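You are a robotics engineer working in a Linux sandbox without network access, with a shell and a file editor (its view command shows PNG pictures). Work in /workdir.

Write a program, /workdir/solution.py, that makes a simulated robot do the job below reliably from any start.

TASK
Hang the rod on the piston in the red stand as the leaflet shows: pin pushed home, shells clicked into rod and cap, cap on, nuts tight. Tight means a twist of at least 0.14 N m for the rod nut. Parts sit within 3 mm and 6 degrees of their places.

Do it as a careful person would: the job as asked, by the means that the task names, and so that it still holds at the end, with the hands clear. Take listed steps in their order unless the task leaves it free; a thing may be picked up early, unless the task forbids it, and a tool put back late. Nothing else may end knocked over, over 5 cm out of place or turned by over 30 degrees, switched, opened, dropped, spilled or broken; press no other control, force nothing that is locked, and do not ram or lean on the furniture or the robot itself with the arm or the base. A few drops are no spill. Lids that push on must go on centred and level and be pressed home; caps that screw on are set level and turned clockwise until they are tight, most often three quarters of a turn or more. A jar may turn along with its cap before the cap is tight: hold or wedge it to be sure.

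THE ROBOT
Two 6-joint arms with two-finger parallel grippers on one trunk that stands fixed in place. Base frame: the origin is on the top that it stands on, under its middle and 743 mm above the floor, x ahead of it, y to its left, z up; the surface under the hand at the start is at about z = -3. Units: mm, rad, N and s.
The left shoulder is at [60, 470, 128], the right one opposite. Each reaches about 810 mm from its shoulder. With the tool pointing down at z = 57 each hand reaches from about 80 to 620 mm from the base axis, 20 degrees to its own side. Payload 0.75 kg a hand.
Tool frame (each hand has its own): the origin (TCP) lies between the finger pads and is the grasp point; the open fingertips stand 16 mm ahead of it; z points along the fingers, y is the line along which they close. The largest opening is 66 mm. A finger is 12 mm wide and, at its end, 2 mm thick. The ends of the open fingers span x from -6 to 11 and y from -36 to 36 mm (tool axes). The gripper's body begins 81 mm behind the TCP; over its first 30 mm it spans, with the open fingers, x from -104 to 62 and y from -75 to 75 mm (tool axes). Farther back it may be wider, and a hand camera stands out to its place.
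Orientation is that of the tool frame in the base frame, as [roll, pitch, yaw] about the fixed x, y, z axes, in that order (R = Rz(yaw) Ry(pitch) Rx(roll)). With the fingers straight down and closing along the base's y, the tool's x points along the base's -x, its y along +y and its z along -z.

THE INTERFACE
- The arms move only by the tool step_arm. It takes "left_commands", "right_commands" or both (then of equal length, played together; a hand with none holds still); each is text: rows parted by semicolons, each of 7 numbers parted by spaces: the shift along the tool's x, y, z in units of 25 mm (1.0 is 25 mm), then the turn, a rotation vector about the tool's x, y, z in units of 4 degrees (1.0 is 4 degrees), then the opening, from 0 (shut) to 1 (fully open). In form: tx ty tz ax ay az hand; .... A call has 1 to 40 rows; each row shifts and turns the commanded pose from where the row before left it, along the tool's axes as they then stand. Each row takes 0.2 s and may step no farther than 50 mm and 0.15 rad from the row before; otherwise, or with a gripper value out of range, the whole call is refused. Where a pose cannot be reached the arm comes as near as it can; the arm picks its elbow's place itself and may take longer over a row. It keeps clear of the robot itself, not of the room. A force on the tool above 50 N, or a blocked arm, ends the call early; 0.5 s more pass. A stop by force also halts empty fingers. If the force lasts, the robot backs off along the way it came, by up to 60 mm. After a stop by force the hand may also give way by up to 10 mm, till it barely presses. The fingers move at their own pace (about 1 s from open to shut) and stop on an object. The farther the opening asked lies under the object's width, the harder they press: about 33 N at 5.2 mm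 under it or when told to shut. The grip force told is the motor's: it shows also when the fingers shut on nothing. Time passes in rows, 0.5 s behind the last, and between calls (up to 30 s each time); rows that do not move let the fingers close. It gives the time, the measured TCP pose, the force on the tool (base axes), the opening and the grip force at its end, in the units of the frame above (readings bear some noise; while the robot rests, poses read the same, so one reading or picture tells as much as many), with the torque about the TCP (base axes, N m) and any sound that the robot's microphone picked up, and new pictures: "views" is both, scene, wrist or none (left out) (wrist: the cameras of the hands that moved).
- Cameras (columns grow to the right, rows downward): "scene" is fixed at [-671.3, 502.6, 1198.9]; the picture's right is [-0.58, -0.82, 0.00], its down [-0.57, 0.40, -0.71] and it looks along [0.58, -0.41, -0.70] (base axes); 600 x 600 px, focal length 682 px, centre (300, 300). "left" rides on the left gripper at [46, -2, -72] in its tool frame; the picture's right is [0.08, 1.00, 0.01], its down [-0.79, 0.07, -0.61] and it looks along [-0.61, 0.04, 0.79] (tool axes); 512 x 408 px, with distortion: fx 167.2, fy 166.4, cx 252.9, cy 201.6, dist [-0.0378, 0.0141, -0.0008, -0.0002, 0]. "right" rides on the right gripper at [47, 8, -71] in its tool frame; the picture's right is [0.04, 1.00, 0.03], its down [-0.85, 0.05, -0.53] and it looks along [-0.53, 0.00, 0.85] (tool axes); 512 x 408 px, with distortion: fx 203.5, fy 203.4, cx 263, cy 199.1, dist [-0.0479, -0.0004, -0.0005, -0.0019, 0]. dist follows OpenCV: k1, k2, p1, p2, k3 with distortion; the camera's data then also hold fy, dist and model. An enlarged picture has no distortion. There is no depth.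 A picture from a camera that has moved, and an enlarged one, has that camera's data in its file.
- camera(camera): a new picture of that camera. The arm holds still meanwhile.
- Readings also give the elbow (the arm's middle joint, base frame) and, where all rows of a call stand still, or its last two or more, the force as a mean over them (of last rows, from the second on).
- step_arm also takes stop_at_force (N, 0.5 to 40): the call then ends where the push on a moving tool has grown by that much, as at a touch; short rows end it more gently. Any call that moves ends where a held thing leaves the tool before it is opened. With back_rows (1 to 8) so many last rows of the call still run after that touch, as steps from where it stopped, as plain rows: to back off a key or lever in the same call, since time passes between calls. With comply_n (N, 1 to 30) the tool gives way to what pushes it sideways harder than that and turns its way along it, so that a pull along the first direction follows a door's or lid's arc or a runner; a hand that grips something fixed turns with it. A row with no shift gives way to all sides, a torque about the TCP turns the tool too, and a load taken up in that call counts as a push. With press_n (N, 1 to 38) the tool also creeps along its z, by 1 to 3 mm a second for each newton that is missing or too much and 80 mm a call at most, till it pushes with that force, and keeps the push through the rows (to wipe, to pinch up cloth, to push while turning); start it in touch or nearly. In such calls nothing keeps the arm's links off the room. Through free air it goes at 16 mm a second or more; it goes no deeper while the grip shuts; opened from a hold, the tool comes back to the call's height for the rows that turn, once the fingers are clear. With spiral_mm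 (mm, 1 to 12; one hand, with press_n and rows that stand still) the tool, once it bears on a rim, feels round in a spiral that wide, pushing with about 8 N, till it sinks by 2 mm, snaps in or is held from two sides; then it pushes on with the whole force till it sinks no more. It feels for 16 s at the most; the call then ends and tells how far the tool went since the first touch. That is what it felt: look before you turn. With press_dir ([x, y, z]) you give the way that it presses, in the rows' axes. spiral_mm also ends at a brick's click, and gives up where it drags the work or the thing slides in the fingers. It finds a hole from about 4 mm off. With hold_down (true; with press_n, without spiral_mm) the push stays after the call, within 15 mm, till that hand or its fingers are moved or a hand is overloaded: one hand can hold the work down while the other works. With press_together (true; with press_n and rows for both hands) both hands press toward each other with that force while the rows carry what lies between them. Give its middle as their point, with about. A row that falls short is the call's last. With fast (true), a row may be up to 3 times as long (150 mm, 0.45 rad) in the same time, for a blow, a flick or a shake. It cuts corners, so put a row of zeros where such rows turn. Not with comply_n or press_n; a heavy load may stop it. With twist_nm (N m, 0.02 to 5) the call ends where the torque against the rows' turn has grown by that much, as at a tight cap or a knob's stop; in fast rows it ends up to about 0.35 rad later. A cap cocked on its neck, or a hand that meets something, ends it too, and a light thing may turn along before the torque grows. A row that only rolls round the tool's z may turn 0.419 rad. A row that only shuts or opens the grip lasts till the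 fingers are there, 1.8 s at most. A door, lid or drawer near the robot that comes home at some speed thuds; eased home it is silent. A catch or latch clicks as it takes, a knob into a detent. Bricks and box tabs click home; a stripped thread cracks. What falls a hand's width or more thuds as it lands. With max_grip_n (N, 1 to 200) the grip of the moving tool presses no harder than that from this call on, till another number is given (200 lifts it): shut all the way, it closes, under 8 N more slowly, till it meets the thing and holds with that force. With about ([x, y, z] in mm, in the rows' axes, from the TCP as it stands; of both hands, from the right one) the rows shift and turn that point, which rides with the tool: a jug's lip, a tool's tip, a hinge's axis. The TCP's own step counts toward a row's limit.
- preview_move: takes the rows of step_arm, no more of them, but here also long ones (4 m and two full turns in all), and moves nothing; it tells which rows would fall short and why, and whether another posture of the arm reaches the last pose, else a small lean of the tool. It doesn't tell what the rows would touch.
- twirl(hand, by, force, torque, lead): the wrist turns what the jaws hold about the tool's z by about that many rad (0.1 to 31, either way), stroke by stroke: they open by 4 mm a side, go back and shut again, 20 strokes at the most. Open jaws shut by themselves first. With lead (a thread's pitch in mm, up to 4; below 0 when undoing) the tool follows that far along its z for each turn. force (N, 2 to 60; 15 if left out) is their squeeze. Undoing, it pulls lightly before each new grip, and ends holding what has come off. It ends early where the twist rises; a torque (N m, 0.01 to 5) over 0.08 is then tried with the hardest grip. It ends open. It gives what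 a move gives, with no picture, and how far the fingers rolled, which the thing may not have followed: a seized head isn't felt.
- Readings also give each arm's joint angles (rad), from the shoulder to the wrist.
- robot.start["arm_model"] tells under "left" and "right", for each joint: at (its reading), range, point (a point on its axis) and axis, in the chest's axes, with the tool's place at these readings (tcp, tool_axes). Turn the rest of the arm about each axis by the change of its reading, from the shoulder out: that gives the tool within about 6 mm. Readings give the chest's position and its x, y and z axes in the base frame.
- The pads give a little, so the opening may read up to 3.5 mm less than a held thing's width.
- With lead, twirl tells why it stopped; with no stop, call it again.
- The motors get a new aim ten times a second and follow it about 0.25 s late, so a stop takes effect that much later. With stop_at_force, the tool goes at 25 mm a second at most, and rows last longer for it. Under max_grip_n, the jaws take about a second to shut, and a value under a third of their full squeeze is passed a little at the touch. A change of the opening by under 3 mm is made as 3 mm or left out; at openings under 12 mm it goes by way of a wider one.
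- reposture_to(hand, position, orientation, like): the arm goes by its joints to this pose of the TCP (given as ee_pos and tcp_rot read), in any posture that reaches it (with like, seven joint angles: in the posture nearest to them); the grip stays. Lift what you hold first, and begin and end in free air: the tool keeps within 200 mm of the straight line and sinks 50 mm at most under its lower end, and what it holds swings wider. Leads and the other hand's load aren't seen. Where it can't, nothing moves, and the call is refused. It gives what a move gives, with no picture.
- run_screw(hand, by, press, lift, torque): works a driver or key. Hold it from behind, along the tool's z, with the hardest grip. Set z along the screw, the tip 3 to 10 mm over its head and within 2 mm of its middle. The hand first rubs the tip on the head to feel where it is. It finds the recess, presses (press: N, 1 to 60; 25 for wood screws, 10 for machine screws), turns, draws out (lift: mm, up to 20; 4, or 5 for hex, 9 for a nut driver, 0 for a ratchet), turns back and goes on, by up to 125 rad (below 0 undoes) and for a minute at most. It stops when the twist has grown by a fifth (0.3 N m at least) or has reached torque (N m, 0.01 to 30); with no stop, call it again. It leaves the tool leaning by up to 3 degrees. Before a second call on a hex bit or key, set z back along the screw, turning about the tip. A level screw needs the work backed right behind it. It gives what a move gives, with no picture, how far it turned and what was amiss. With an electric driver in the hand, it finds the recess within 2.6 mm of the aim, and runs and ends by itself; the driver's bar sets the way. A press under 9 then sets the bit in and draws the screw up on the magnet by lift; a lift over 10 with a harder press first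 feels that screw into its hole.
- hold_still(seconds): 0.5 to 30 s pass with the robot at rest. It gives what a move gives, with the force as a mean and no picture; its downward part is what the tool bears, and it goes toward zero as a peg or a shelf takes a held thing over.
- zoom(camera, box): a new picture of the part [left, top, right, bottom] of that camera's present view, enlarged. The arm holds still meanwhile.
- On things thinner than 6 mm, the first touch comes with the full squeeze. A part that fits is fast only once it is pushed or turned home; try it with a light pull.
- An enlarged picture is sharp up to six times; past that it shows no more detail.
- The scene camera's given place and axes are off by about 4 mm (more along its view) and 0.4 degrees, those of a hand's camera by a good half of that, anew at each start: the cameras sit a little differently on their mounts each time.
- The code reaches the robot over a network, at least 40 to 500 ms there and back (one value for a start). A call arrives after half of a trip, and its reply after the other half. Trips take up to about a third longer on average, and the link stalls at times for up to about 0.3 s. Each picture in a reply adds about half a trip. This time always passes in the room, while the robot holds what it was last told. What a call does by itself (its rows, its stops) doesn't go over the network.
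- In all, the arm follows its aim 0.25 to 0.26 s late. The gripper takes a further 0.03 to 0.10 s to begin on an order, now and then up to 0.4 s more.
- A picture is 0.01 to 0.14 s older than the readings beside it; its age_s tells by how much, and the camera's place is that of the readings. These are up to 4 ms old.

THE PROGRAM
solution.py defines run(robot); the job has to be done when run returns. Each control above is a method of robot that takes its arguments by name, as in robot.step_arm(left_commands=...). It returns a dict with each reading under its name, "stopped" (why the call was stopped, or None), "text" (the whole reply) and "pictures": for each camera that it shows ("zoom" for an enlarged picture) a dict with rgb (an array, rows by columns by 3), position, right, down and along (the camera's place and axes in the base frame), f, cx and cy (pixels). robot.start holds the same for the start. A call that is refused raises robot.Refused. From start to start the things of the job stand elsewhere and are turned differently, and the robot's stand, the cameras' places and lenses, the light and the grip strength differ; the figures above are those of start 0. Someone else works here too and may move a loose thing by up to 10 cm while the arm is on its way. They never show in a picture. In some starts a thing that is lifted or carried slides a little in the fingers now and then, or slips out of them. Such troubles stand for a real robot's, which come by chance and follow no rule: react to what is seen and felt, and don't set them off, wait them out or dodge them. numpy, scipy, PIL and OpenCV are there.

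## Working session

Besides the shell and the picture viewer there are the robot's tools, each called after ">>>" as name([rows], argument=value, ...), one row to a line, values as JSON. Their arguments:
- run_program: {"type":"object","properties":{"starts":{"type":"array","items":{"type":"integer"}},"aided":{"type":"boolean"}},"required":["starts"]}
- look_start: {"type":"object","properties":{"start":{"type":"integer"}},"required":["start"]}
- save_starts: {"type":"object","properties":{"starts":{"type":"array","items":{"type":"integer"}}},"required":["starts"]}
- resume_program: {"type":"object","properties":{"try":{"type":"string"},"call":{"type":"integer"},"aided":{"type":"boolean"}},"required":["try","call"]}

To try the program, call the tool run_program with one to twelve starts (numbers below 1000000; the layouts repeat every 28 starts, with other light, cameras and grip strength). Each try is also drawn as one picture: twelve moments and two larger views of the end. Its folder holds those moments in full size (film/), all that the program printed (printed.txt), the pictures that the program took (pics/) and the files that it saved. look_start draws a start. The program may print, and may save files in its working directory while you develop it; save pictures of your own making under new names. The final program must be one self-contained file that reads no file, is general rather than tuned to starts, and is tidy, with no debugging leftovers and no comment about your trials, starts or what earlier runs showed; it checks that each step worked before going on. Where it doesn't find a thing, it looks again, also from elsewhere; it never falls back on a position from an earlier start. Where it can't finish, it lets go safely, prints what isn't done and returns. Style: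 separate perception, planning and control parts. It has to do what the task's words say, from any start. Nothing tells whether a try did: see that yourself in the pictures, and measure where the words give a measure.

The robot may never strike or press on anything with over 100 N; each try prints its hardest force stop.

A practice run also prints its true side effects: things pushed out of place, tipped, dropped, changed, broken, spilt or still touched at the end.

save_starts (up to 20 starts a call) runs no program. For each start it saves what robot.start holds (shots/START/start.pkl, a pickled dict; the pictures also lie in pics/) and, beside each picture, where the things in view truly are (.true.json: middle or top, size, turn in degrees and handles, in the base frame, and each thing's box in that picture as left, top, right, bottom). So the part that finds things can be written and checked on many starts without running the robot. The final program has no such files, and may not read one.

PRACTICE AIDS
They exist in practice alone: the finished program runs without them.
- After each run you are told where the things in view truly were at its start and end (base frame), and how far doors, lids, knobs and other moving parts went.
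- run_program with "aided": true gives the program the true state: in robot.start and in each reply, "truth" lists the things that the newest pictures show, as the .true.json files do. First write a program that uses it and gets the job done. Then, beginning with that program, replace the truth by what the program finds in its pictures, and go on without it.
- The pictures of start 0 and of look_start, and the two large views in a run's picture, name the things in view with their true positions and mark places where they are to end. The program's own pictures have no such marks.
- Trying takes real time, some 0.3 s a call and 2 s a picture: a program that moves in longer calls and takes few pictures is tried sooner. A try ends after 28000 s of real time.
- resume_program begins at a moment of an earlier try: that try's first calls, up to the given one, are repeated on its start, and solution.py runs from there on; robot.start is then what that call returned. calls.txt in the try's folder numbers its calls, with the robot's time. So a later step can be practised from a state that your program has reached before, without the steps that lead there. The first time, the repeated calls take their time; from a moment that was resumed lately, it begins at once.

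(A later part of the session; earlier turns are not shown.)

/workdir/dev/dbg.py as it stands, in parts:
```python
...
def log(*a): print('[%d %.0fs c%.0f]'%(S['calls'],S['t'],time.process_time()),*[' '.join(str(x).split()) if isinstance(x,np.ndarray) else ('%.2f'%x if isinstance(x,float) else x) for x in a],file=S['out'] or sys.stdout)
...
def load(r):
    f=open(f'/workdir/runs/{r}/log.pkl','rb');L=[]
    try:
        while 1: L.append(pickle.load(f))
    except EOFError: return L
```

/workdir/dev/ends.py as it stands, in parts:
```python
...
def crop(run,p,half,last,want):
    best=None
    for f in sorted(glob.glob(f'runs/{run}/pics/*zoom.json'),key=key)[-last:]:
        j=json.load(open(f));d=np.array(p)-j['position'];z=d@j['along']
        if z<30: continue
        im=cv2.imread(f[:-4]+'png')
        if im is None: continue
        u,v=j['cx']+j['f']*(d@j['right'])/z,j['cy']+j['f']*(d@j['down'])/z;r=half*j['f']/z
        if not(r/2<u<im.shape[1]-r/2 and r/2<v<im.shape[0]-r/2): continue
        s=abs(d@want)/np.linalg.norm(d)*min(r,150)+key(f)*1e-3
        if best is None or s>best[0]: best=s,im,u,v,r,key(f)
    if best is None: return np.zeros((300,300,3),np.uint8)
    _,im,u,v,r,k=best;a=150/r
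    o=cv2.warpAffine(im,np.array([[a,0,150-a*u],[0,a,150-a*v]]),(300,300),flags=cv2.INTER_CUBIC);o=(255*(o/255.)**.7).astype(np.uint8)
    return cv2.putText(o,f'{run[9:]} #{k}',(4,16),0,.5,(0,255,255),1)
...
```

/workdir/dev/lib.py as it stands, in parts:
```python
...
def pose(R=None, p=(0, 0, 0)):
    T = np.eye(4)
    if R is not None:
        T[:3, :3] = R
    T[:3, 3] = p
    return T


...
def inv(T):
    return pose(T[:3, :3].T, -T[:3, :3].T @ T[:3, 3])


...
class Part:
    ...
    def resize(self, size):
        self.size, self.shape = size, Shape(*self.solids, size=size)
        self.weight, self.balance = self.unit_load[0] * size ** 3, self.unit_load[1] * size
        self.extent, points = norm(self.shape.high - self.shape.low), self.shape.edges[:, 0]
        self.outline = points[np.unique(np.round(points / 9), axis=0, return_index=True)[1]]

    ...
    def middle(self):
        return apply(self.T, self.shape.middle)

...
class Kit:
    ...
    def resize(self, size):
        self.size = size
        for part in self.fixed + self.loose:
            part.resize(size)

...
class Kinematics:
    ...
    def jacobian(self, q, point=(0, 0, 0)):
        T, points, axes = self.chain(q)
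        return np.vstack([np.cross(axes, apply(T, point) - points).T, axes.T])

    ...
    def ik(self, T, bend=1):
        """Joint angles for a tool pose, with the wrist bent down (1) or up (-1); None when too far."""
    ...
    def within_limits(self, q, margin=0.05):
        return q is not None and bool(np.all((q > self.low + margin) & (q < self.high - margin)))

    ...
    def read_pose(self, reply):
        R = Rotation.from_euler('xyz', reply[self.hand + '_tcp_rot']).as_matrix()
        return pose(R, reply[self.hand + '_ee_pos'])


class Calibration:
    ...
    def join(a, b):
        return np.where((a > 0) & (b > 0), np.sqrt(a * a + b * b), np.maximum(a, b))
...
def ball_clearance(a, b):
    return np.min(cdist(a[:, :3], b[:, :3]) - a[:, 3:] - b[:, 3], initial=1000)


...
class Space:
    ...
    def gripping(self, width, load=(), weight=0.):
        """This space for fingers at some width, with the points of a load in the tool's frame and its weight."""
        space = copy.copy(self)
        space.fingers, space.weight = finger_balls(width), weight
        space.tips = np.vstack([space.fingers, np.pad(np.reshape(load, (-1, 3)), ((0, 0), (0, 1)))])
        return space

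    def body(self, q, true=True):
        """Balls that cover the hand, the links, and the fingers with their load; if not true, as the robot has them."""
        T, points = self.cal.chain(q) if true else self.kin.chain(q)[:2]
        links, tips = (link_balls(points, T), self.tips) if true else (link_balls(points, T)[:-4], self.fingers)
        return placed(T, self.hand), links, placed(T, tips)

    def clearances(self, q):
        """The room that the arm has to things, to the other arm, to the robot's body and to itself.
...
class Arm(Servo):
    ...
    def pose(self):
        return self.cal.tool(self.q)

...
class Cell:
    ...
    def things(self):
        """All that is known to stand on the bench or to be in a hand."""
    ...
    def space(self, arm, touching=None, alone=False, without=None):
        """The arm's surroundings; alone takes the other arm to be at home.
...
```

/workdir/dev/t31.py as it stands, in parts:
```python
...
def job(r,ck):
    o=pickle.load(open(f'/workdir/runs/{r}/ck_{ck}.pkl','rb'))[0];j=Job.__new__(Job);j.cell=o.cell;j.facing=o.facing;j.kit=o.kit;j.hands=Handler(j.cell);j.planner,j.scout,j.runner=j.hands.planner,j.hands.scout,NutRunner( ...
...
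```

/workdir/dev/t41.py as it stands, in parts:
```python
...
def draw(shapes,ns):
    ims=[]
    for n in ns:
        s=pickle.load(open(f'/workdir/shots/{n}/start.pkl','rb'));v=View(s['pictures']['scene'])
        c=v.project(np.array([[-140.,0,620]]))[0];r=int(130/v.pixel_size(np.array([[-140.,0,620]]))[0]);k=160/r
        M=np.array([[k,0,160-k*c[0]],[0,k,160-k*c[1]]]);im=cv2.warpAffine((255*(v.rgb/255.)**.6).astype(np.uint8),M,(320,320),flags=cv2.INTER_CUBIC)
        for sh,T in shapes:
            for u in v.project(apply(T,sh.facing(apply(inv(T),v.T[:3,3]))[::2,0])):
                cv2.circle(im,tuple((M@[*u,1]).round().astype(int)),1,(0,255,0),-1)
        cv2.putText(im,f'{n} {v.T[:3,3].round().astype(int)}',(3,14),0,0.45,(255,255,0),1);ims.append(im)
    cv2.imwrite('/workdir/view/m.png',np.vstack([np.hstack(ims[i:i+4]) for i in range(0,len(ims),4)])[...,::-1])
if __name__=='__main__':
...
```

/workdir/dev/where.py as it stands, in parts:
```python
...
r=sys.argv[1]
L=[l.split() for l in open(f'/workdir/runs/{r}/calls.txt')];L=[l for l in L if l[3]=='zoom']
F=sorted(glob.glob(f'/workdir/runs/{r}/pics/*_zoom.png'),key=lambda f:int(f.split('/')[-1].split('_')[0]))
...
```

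```bash
cd /workdir/dev; cat > /tmp/a.py <<'E'
from t31 import *
import json
j=job('060_start268',10);c=j.cell;print([ (p.name,p.middle().round()) for p in c.things()][:3])
r='065_start296'
L=[l.split() for l in open(f'/workdir/runs/{r}/calls.txt')];L=[l for l in L if l[3]=='camera']
F=sorted([f for n in('left','right','scene') for f in glob.glob(f'/workdir/runs/{r}/pics/*_{n}.json')],key=lambda f:int(f.split('/')[-1].split('_')[0]))
F=F[len(F)-len(L):]
Q={}
for l,f in zip(L,F):
    if 1200<float(l[1])<1300 and 'scene' not in f:
        d=json.load(open(f));a=c.arms['right' in f.split('/')[-1]]
        C=pose(np.column_stack([d['right'],d['down'],d['along']]),d['position'])
        s0=pickle.load(open('/workdir/runs/060_start268/log.pkl','rb'))[3]
        seat=inv(a.kin.read_pose(s0))@a.lens.told
        T=C@inv(seat)
        for b in (1,-1):
            q=a.kin.ik(T,b)
            if a.kin.within_limits(q,-0.05):
                s=c.space(a,[j.kit.rod,j.kit.cap],alone=True).gripping(13)
                print(l[1],a.hand,T[:3,3].round(),T[:3,2],'q',q,'clear',s.clearances(q).round(),'svd',np.linalg.svd(a.kin.jacobian(q)*np.repeat([1e-3,1],3)[:,None])[1][-1].round(3));Q[a.hand]=np.vstack(s.body(q))
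        if len(Q)==2: print('   arms',round(ball_clearance(*Q.values())))
E
PYTHONPATH=.:$PYTHONPATH python3 /tmp/a.py; grep -h "push right" ../runs/060_start268/out.txt | tail -8 | cut -c1-150; grep -h "passed its limit" -B2 -A1 ../runs/04[78]*/out.txt ../runs/05*/out.txt ../runs/060*/out.txt | grep -E "ERROR|travel|settle" | sed 's/(the readings.*one.//' | cut -c1-260
```

```text
[('leaflet', array([459., 253., 138.])), ('stand', array([165.,  -8.,  58.])), ('piston', array([166.,  -8.,  49.]))]
1205.8 right [ 265. -270.   75.] [-0.04 -0.05 -1.  ] q [ 0.78 -0.05  2.17 -0.01  1.09 -1.12] clear [103.  48. 592. 373.  97.] svd 0.2
1228.3 right [181.  19. 236.] [-0.03 -0.05 -1.  ] q [ 1.32  0.7   0.46  0.02  2.03 -1.19] clear [ 93. 103. 318. 431. -12.] svd 0.033
1237.5 left [232.  94. 249.] [-0.77 -0.45 -0.45] q [-0.72  0.28  1.49 -1.04  1.76 -1.97] clear [ 84. 129. 476. 571.  23.] svd 0.146
1237.5 left [232.  94. 249.] [-0.77 -0.45 -0.45] q [-0.72  0.28  1.49  2.11 -1.76  1.18] clear [ 85. 130. 476. 571.  22.] svd 0.146
   arms 24
1277.8 right [177.  18. 236.] [-0.04 -0.06 -1.  ] q [ 1.32  0.69  0.49  0.03  2.03 -1.18] clear [ 93. 103. 320. 425. -10.] svd 0.036
   arms 26
1284.5 left [199. 110. 237.] [-0.26 -0.82 -0.51] q [-0.8  -0.23  2.12 -1.13  1.   -0.86] clear [124. 116. 527. 581. 105.] svd 0.169
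1284.5 left [199. 110. 237.] [-0.26 -0.82 -0.51] q [-0.8  -0.23  2.12  2.01 -1.    2.28] clear [124. 116. 527. 581. 104.] svd 0.169
   arms 26
[381 685s c126] push right 7 missing 4.70 e 10.66 err [ 0.52 -0.33 4.7 ] deg 0.32 F [-1.7, -6.2, 14.4]
[396 710s c127] push right 2 missing -0.86 e 0.00 err [ 0.74 0.32 -0.9 ] deg 0.23 F [1.3, -1.1, 2.6]
[426 755s c130] push right 8 missing 0.10 e 3.00 err [ 0.23 -0.11 0.1 ] deg 0.22 F [1.4, -1.2, 5.5]
[452 796s c131] push right 9 missing 4.82 e 23.13 err [0.05 0.03 4.82] deg 0.14 F [0.0, -0.7, 28.6]
[468 824s c136] push right 1 missing 0.10 e 0.00 err [-0.63 0.41 0.11] deg 0.27 F [-0.4, -2.1, 1.7]
[592 1015s c147] push right 7 missing 2.54 e 6.00 err [0.2 0.01 2.54] deg 0.36 F [-0.1, 0.7, 10.3]
[645 1105s c154] push right 7 missing 2.62 e 6.00 err [0.16 1.03 2.62] deg 0.36 F [1.7, 10.7, 9.2]
[1059 1919s c195] push right 2 missing -0.35 e 0.00 err [ 0.67 0.49 -0.21] deg 0.23 F [0.2, -0.1, 3.2]
[572 1100s c246] settle right 3 err [ 0.73 -0.24 -0.42] deg 0.11
[581 1109s c246] settle right 9 err [ 1.53 -0.93 2.13] deg 0.42
[582 1110s c246] ERROR Failed('the right arm stopped: stopped in row 1 (right hand): the force on the tool passed its limit at 57 N ) check:1709 < send:1702 < set_fingers:1851 < close_on:2275 < pick:2295 < acquire:2334 < relocate:2345 < arrange:2360 < fetch:23
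[854 1336s c209] ERROR Failed('the right arm stopped: stopped in row 18 (right hand): the force on the tool passed its limit at 50 N ) check:1736 < send:1729 < follow:1744 < traverse:1776 < travel:1987 < approach:2316 < pick:2325 < acquire:2365 < fetch:2421 < 
[472 848s c212] ERROR Failed('the left arm stopped: stopped in row 5 (left hand): the force on the tool passed its limit at 50 N ) check:1783 < send:1776 < follow:1791 < traverse:1830 < travel:2041 < convey:2396 < acquire:2438 < fetch:2489 < present:2690 < han
[478 857s c212] ERROR Failed('the left arm stopped: stopped in row 6 (left hand): the arm was blocked; the commanded pose is now the measured one') check:1783 < send:1776 < follow:1791 < traverse:1830 < travel:2041 < convey:2396 < acquire:2438 < fetch:2489 < p
[482 871s c216] travel left [-1.36 0.14 1.51 -0.12 0.99 -2.97] [148. -14. 214.]
[477 833s c190] ERROR Failed('the right arm stopped: stopped in row 5 (right hand): the force on the tool passed its limit at 83 N ) check:1786 < send:1779 < follow:1794 < slide:1865 < close_on:2365 < pick:2392 < acquire:2438 < fetch:2492 < present:2693 < star
```

```bash
cd /workdir; cmp solution.py dev/solution_065.py
```

```text
(no output)
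```

>>> run_program(starts=[305,306,307,308,309,310,311,312,313,315,316])

```text
start 305: the program ran to its end; ended at 1866 s after 1100 calls; force stops 0; side effects: none; picture: runs/066_start305/film.png
truly, at the start (base frame, mm): studded rod middle [182.0, 144.0, 2.0], turned 171.0 degrees; wrist pin middle [151.0, 310.0, 13.0], turned -88.0 degrees; rod cap middle [305.0, -47.0, 7.0], turned -98.0 degrees; bearing shell middle [343.0, -229.0, 2.0], turned -60.0 degrees; bearing shell middle [248.0, -437.0, 2.0], turned -69.0 degrees; rod nut middle [307.0, -158.0, -3.0], turned -13.0 degrees; rod nut middle [403.0, -146.0, -3.0], turned 82.0 degrees; leaflet middle [461.0, 231.0, 128.0], turned -76.0 degrees
truly, at the end (base frame, mm): studded rod middle [170.0, -9.0, 103.0], turned 2.0 degrees; wrist pin middle [170.0, -10.0, 32.0], turned -89.0 degrees; rod cap middle [171.0, -9.0, 170.0], turned -178.0 degrees; bearing shell middle [170.0, -9.0, 143.0], turned 2.0 degrees; bearing shell middle [171.0, -9.0, 166.0], turned -178.0 degrees; rod nut middle [171.0, -39.0, 184.0], turned 84.0 degrees; rod nut middle [169.0, 21.0, 184.0], turned -93.0 degrees; leaflet middle [461.0, 231.0, 128.0], turned -76.0 degrees
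Trouble: the left arm stopped: stopped in row 6 (left hand): the held thing left the tool; the commanded pose is now the measured one.

start 306: the program ran to its end; ended at 1872 s after 1036 calls; force stops 0; side effects: none; picture: runs/066_start306/film.png
truly, at the start (base frame, mm): studded rod middle [268.0, 192.0, 9.0], turned -173.0 degrees; wrist pin middle [188.0, 341.0, 21.0], turned -96.0 degrees; rod cap middle [331.0, -187.0, 14.0], turned 79.0 degrees; bearing shell middle [181.0, -137.0, 10.0], turned 75.0 degrees; bearing shell middle [275.0, -11.0, 10.0], turned -21.0 degrees; rod nut middle [310.0, 8.0, 4.0], turned -92.0 degrees; rod nut middle [176.0, -99.0, 4.0], turned 156.0 degrees; leaflet middle [506.0, 181.0, 138.0], turned -93.0 degrees; bare piston middle [165.0, 22.0, 39.0], turned 174.0 degrees
truly, at the end (base frame, mm): studded rod middle [166.0, 22.0, 116.0], turned -6.0 degrees; wrist pin middle [165.0, 22.0, 41.0], turned -96.0 degrees; rod cap middle [166.0, 23.0, 187.0], turned 174.0 degrees; bearing shell middle [166.0, 23.0, 182.0], turned 174.0 degrees; bearing shell middle [166.0, 23.0, 159.0], turned 174.0 degrees; rod nut middle [169.0, 54.0, 201.0], turned 132.0 degrees; rod nut middle [163.0, -8.0, 202.0], turned -47.0 degrees; leaflet middle [506.0, 181.0, 138.0], turned -93.0 degrees
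Trouble: the left arm stopped: out of reach.
Trouble: the shell is not where it should be.

start 307: the program ran to its end; ended at 1724 s after 977 calls; force stops 0; side effects: none; picture: runs/066_start307/film.png
truly, at the start (base frame, mm): studded rod middle [151.0, 223.0, 3.0], turned -163.0 degrees; wrist pin middle [141.0, 321.0, 14.0], turned -84.0 degrees; rod cap middle [403.0, -204.0, 8.0], turned -51.0 degrees; bearing shell middle [245.0, -376.0, 4.0], turned 4.0 degrees; bearing shell middle [207.0, -166.0, 4.0], turned 161.0 degrees; rod nut middle [132.0, 94.0, -2.0], turned -27.0 degrees; rod nut middle [240.0, -296.0, -2.0], turned 99.0 degrees; bare piston middle [182.0, 3.0, 31.0], turned -174.0 degrees; leaflet middle [397.0, 375.0, 121.0], turned -63.0 degrees
truly, at the end (base frame, mm): studded rod middle [181.0, 3.0, 106.0], turned 7.0 degrees; wrist pin middle [181.0, 3.0, 34.0], turned 96.0 degrees; rod cap middle [181.0, 3.0, 175.0], turned 6.0 degrees; bearing shell middle [181.0, 3.0, 148.0], turned -174.0 degrees; bearing shell middle [181.0, 3.0, 171.0], turned -174.0 degrees; rod nut middle [178.0, 34.0, 189.0], turned 132.0 degrees; rod nut middle [185.0, -27.0, 189.0], turned -108.0 degrees; leaflet middle [397.0, 375.0, 121.0], turned -63.0 degrees

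start 308: the program ran to its end; ended at 1629 s after 999 calls; force stops 0; side effects: none; picture: runs/066_start308/film.png
truly, at the start (base frame, mm): studded rod middle [190.0, 132.0, 7.0], turned 131.0 degrees; wrist pin middle [155.0, 298.0, 18.0], turned -90.0 degrees; rod cap middle [-4.0, -275.0, 12.0], turned -58.0 degrees; bearing shell middle [296.0, -198.0, 8.0], turned -27.0 degrees; bearing shell middle [288.0, -338.0, 8.0], turned 75.0 degrees; rod nut middle [154.0, -131.0, 3.0], turned 136.0 degrees; rod nut middle [46.0, -130.0, 3.0], turned 110.0 degrees; leaflet middle [465.0, 301.0, 127.0], turned -75.0 degrees; lead chart middle [766.0, 273.0, 126.0], turned 90.0 degrees
truly, at the end (base frame, mm): studded rod middle [163.0, -22.0, 107.0], turned 0.0 degrees; wrist pin middle [163.0, -23.0, 37.0], turned 90.0 degrees; rod cap middle [163.0, -22.0, 173.0], turned 0.0 degrees; bearing shell middle [163.0, -22.0, 169.0], turned 0.0 degrees; bearing shell middle [163.0, -22.0, 147.0], turned 180.0 degrees; rod nut middle [163.0, -51.0, 187.0], turned -4.0 degrees; rod nut middle [163.0, 8.0, 187.0], turned -125.0 degrees; leaflet middle [465.0, 301.0, 127.0], turned -75.0 degrees

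start 309: the program ran to its end; ended at 2235 s after 1434 calls; force stops 4, the hardest at 91 N; side effects: none; picture: runs/066_start309/film.png
truly, at the start (base frame, mm): studded rod middle [399.0, -150.0, 6.0], turned -12.0 degrees; wrist pin middle [382.0, -251.0, 18.0], turned 89.0 degrees; rod cap middle [528.0, 372.0, 11.0], turned 177.0 degrees; bearing shell middle [484.0, 234.0, 7.0], turned 135.0 degrees; bearing shell middle [398.0, 317.0, 7.0], turned 178.0 degrees; rod nut middle [529.0, 126.0, 1.0], turned -134.0 degrees; rod nut middle [273.0, 130.0, 1.0], turned 61.0 degrees; leaflet middle [176.0, -106.0, 125.0], turned 90.0 degrees; bare piston middle [377.0, 69.0, 36.0], turned -1.0 degrees
truly, at the end (base frame, mm): studded rod middle [377.0, 68.0, 114.0], turned 179.0 degrees; wrist pin middle [378.0, 69.0, 39.0], turned -91.0 degrees; rod cap middle [377.0, 68.0, 185.0], turned -1.0 degrees; bearing shell middle [377.0, 68.0, 181.0], turned -1.0 degrees; bearing shell middle [377.0, 68.0, 157.0], turned 179.0 degrees; rod nut middle [377.0, 36.0, 200.0], turned -178.0 degrees; rod nut middle [378.0, 100.0, 200.0], turned -177.0 degrees
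Trouble: the pin does not go home.
Trouble: the fingers did not close well on the cap.
Trouble: the left arm stopped: stopped in row 13 (left hand): the force on the tool passed its limit at 50 N (the readings are from after the stop); the commanded pose is now the measured one.
Trouble: the left arm stopped: stopped in row 13 (left hand): the force on the tool passed its limit at 91 N (the readings are from after the stop); the commanded pose is now the measured one.

start 310: the program ran to its end; ended at 1854 s after 1060 calls; force stops 0; side effects: none; picture: runs/066_start310/film.png
truly, at the start (base frame, mm): studded rod middle [232.0, 227.0, 9.0], turned 171.0 degrees; wrist pin middle [160.0, 341.0, 20.0], turned -89.0 degrees; rod cap middle [13.0, -347.0, 14.0], turned -55.0 degrees; bearing shell middle [341.0, -205.0, 10.0], turned -123.0 degrees; bearing shell middle [275.0, -347.0, 10.0], turned -71.0 degrees; rod nut middle [284.0, -129.0, 5.0], turned -60.0 degrees; leaflet middle [460.0, 301.0, 124.0], turned -81.0 degrees
truly, at the end (base frame, mm): studded rod middle [175.0, 22.0, 105.0], turned -180.0 degrees; wrist pin middle [174.0, 22.0, 38.0], turned 90.0 degrees; rod cap middle [176.0, 21.0, 168.0], turned -180.0 degrees; bearing shell middle [176.0, 21.0, 165.0], turned 180.0 degrees; bearing shell middle [175.0, 21.0, 143.0], turned 0.0 degrees; rod nut middle [176.0, -7.0, 182.0], turned -151.0 degrees; rod nut middle [175.0, 50.0, 182.0], turned -144.0 degrees; leaflet middle [460.0, 301.0, 124.0], turned -81.0 degrees
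Trouble: the cap is not where it should be.

start 311: the program ran to its end; ended at 2045 s after 1039 calls; force stops 0; side effects: none; picture: runs/066_start311/film.png
truly, at the start (base frame, mm): studded rod middle [194.0, 216.0, 3.0], turned 156.0 degrees; wrist pin middle [200.0, 351.0, 14.0], turned -96.0 degrees; rod cap middle [306.0, 60.0, 8.0], turned -49.0 degrees; bearing shell middle [130.0, -106.0, 3.0], turned -64.0 degrees; bearing shell middle [64.0, -335.0, 3.0], turned -61.0 degrees; rod nut middle [249.0, -233.0, -2.0], turned 5.0 degrees; rod nut middle [199.0, -255.0, -2.0], turned -21.0 degrees; bare piston middle [178.0, 32.0, 31.0], turned 174.0 degrees; leaflet middle [513.0, 347.0, 117.0], turned -90.0 degrees
truly, at the end (base frame, mm): studded rod middle [179.0, 32.0, 107.0], turned -5.0 degrees; wrist pin middle [179.0, 32.0, 34.0], turned -95.0 degrees; rod cap middle [180.0, 33.0, 177.0], turned -5.0 degrees; bearing shell middle [180.0, 33.0, 173.0], turned 174.0 degrees; bearing shell middle [180.0, 33.0, 149.0], turned 175.0 degrees; rod nut middle [182.0, 64.0, 191.0], turned -90.0 degrees; rod nut middle [177.0, 3.0, 192.0], turned -149.0 degrees; leaflet middle [513.0, 347.0, 117.0], turned -90.0 degrees

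start 312: the program ran to its end; ended at 1668 s after 1072 calls; force stops 0; side effects: none; picture: runs/066_start312/film.png
truly, at the start (base frame, mm): studded rod middle [174.0, 174.0, 10.0], turned 167.0 degrees; wrist pin middle [183.0, 308.0, 21.0], turned -92.0 degrees; rod cap middle [302.0, 42.0, 15.0], turned -147.0 degrees; bearing shell middle [179.0, -243.0, 11.0], turned 28.0 degrees; bearing shell middle [172.0, -330.0, 11.0], turned -123.0 degrees; rod nut middle [346.0, -216.0, 5.0], turned 68.0 degrees; rod nut middle [244.0, -318.0, 5.0], turned 40.0 degrees; leaflet middle [495.0, 219.0, 133.0], turned -91.0 degrees; bare piston middle [181.0, -12.0, 38.0], turned 178.0 degrees
truly, at the end (base frame, mm): studded rod middle [180.0, -12.0, 112.0], turned 178.0 degrees; wrist pin middle [180.0, -11.0, 41.0], turned -91.0 degrees; rod cap middle [180.0, -12.0, 179.0], turned -2.0 degrees; bearing shell middle [180.0, -12.0, 153.0], turned -2.0 degrees; bearing shell middle [180.0, -12.0, 175.0], turned -2.0 degrees; rod nut middle [180.0, -42.0, 193.0], turned -126.0 degrees; rod nut middle [181.0, 18.0, 194.0], turned 174.0 degrees; leaflet middle [495.0, 219.0, 133.0], turned -91.0 degrees

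start 313: the program ran to its end; ended at 1756 s after 1031 calls; force stops 0; side effects: none; picture: runs/066_start313/film.png
truly, at the start (base frame, mm): studded rod middle [188.0, 222.0, 9.0], turned -164.0 degrees; wrist pin middle [122.0, 315.0, 20.0], turned -85.0 degrees; rod cap middle [375.0, -149.0, 13.0], turned 12.0 degrees; bearing shell middle [252.0, -15.0, 9.0], turned -133.0 degrees; bearing shell middle [56.0, -325.0, 9.0], turned 49.0 degrees; rod nut middle [359.0, 21.0, 4.0], turned 158.0 degrees; rod nut middle [314.0, -363.0, 4.0], turned -45.0 degrees; leaflet middle [455.0, 350.0, 136.0], turned -88.0 degrees; lead chart middle [732.0, 351.0, 126.0], turned 95.0 degrees
truly, at the end (base frame, mm): studded rod middle [160.0, -3.0, 110.0], turned -174.0 degrees; wrist pin middle [160.0, -3.0, 39.0], turned 96.0 degrees; rod cap middle [160.0, -2.0, 178.0], turned -174.0 degrees; bearing shell middle [160.0, -2.0, 174.0], turned -173.0 degrees; bearing shell middle [160.0, -2.0, 151.0], turned -173.0 degrees; rod nut middle [157.0, 28.0, 192.0], turned -148.0 degrees; rod nut middle [163.0, -32.0, 192.0], turned 132.0 degrees; leaflet middle [455.0, 350.0, 136.0], turned -88.0 degrees
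Trouble: the shell is not where it should be.

start 315: the program ran to its end; ended at 2150 s after 1213 calls; force stops 0; side effects: none; picture: runs/066_start315/film.png
truly, at the start (base frame, mm): studded rod middle [72.0, 173.0, 1.0], turned -174.0 degrees; wrist pin middle [175.0, 338.0, 12.0], turned -94.0 degrees; rod cap middle [312.0, -67.0, 6.0], turned 0.0 degrees; bearing shell middle [56.0, -197.0, 0.0], turned -23.0 degrees; rod nut middle [157.0, -122.0, -4.0], turned -64.0 degrees; rod nut middle [266.0, -92.0, -4.0], turned -162.0 degrees; bare piston middle [161.0, 18.0, 30.0], turned 176.0 degrees; leaflet middle [411.0, 305.0, 114.0], turned -88.0 degrees
truly, at the end (base frame, mm): studded rod middle [161.0, 18.0, 106.0], turned -4.0 degrees; wrist pin middle [161.0, 18.0, 32.0], turned -94.0 degrees; rod cap middle [162.0, 18.0, 175.0], turned 176.0 degrees; bearing shell middle [162.0, 18.0, 171.0], turned 176.0 degrees; bearing shell middle [161.0, 18.0, 148.0], turned 177.0 degrees; rod nut middle [159.0, -13.0, 190.0], turned 72.0 degrees; rod nut middle [163.0, 49.0, 190.0], turned -167.0 degrees; leaflet middle [411.0, 305.0, 114.0], turned -88.0 degrees
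Trouble: the left arm stopped: stopped in row 8 (left hand): the held thing left the tool; the commanded pose is now the measured one.

start 316: the program ran to its end; ended at 2171 s after 1216 calls; force stops 0; side effects: none; picture: runs/066_start316/film.png
truly, at the start (base frame, mm): studded rod middle [190.0, 206.0, 9.0], turned -158.0 degrees; wrist pin middle [183.0, 337.0, 20.0], turned -93.0 degrees; rod cap middle [381.0, -97.0, 14.0], turned 54.0 degrees; bearing shell middle [293.0, -31.0, 9.0], turned 142.0 degrees; bearing shell middle [325.0, -209.0, 9.0], turned -150.0 degrees; rod nut middle [278.0, 62.0, 4.0], turned 160.0 degrees; rod nut middle [350.0, -361.0, 4.0], turned 126.0 degrees; bare piston middle [176.0, 16.0, 37.0], turned 177.0 degrees; leaflet middle [513.0, 197.0, 133.0], turned -85.0 degrees
truly, at the end (base frame, mm): studded rod middle [176.0, 16.0, 111.0], turned -5.0 degrees; wrist pin middle [175.0, 17.0, 40.0], turned -95.0 degrees; rod cap middle [176.0, 15.0, 179.0], turned -5.0 degrees; bearing shell middle [176.0, 15.0, 175.0], turned 175.0 degrees; bearing shell middle [176.0, 16.0, 152.0], turned 176.0 degrees; rod nut middle [178.0, 46.0, 194.0], turned -174.0 degrees; rod nut middle [173.0, -15.0, 193.0], turned 127.0 degrees; leaflet middle [513.0, 197.0, 133.0], turned -85.0 degrees
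Trouble: the left arm stopped: stopped in row 4 (right hand): the held thing left the tool; the commanded pose is now the measured one.
```

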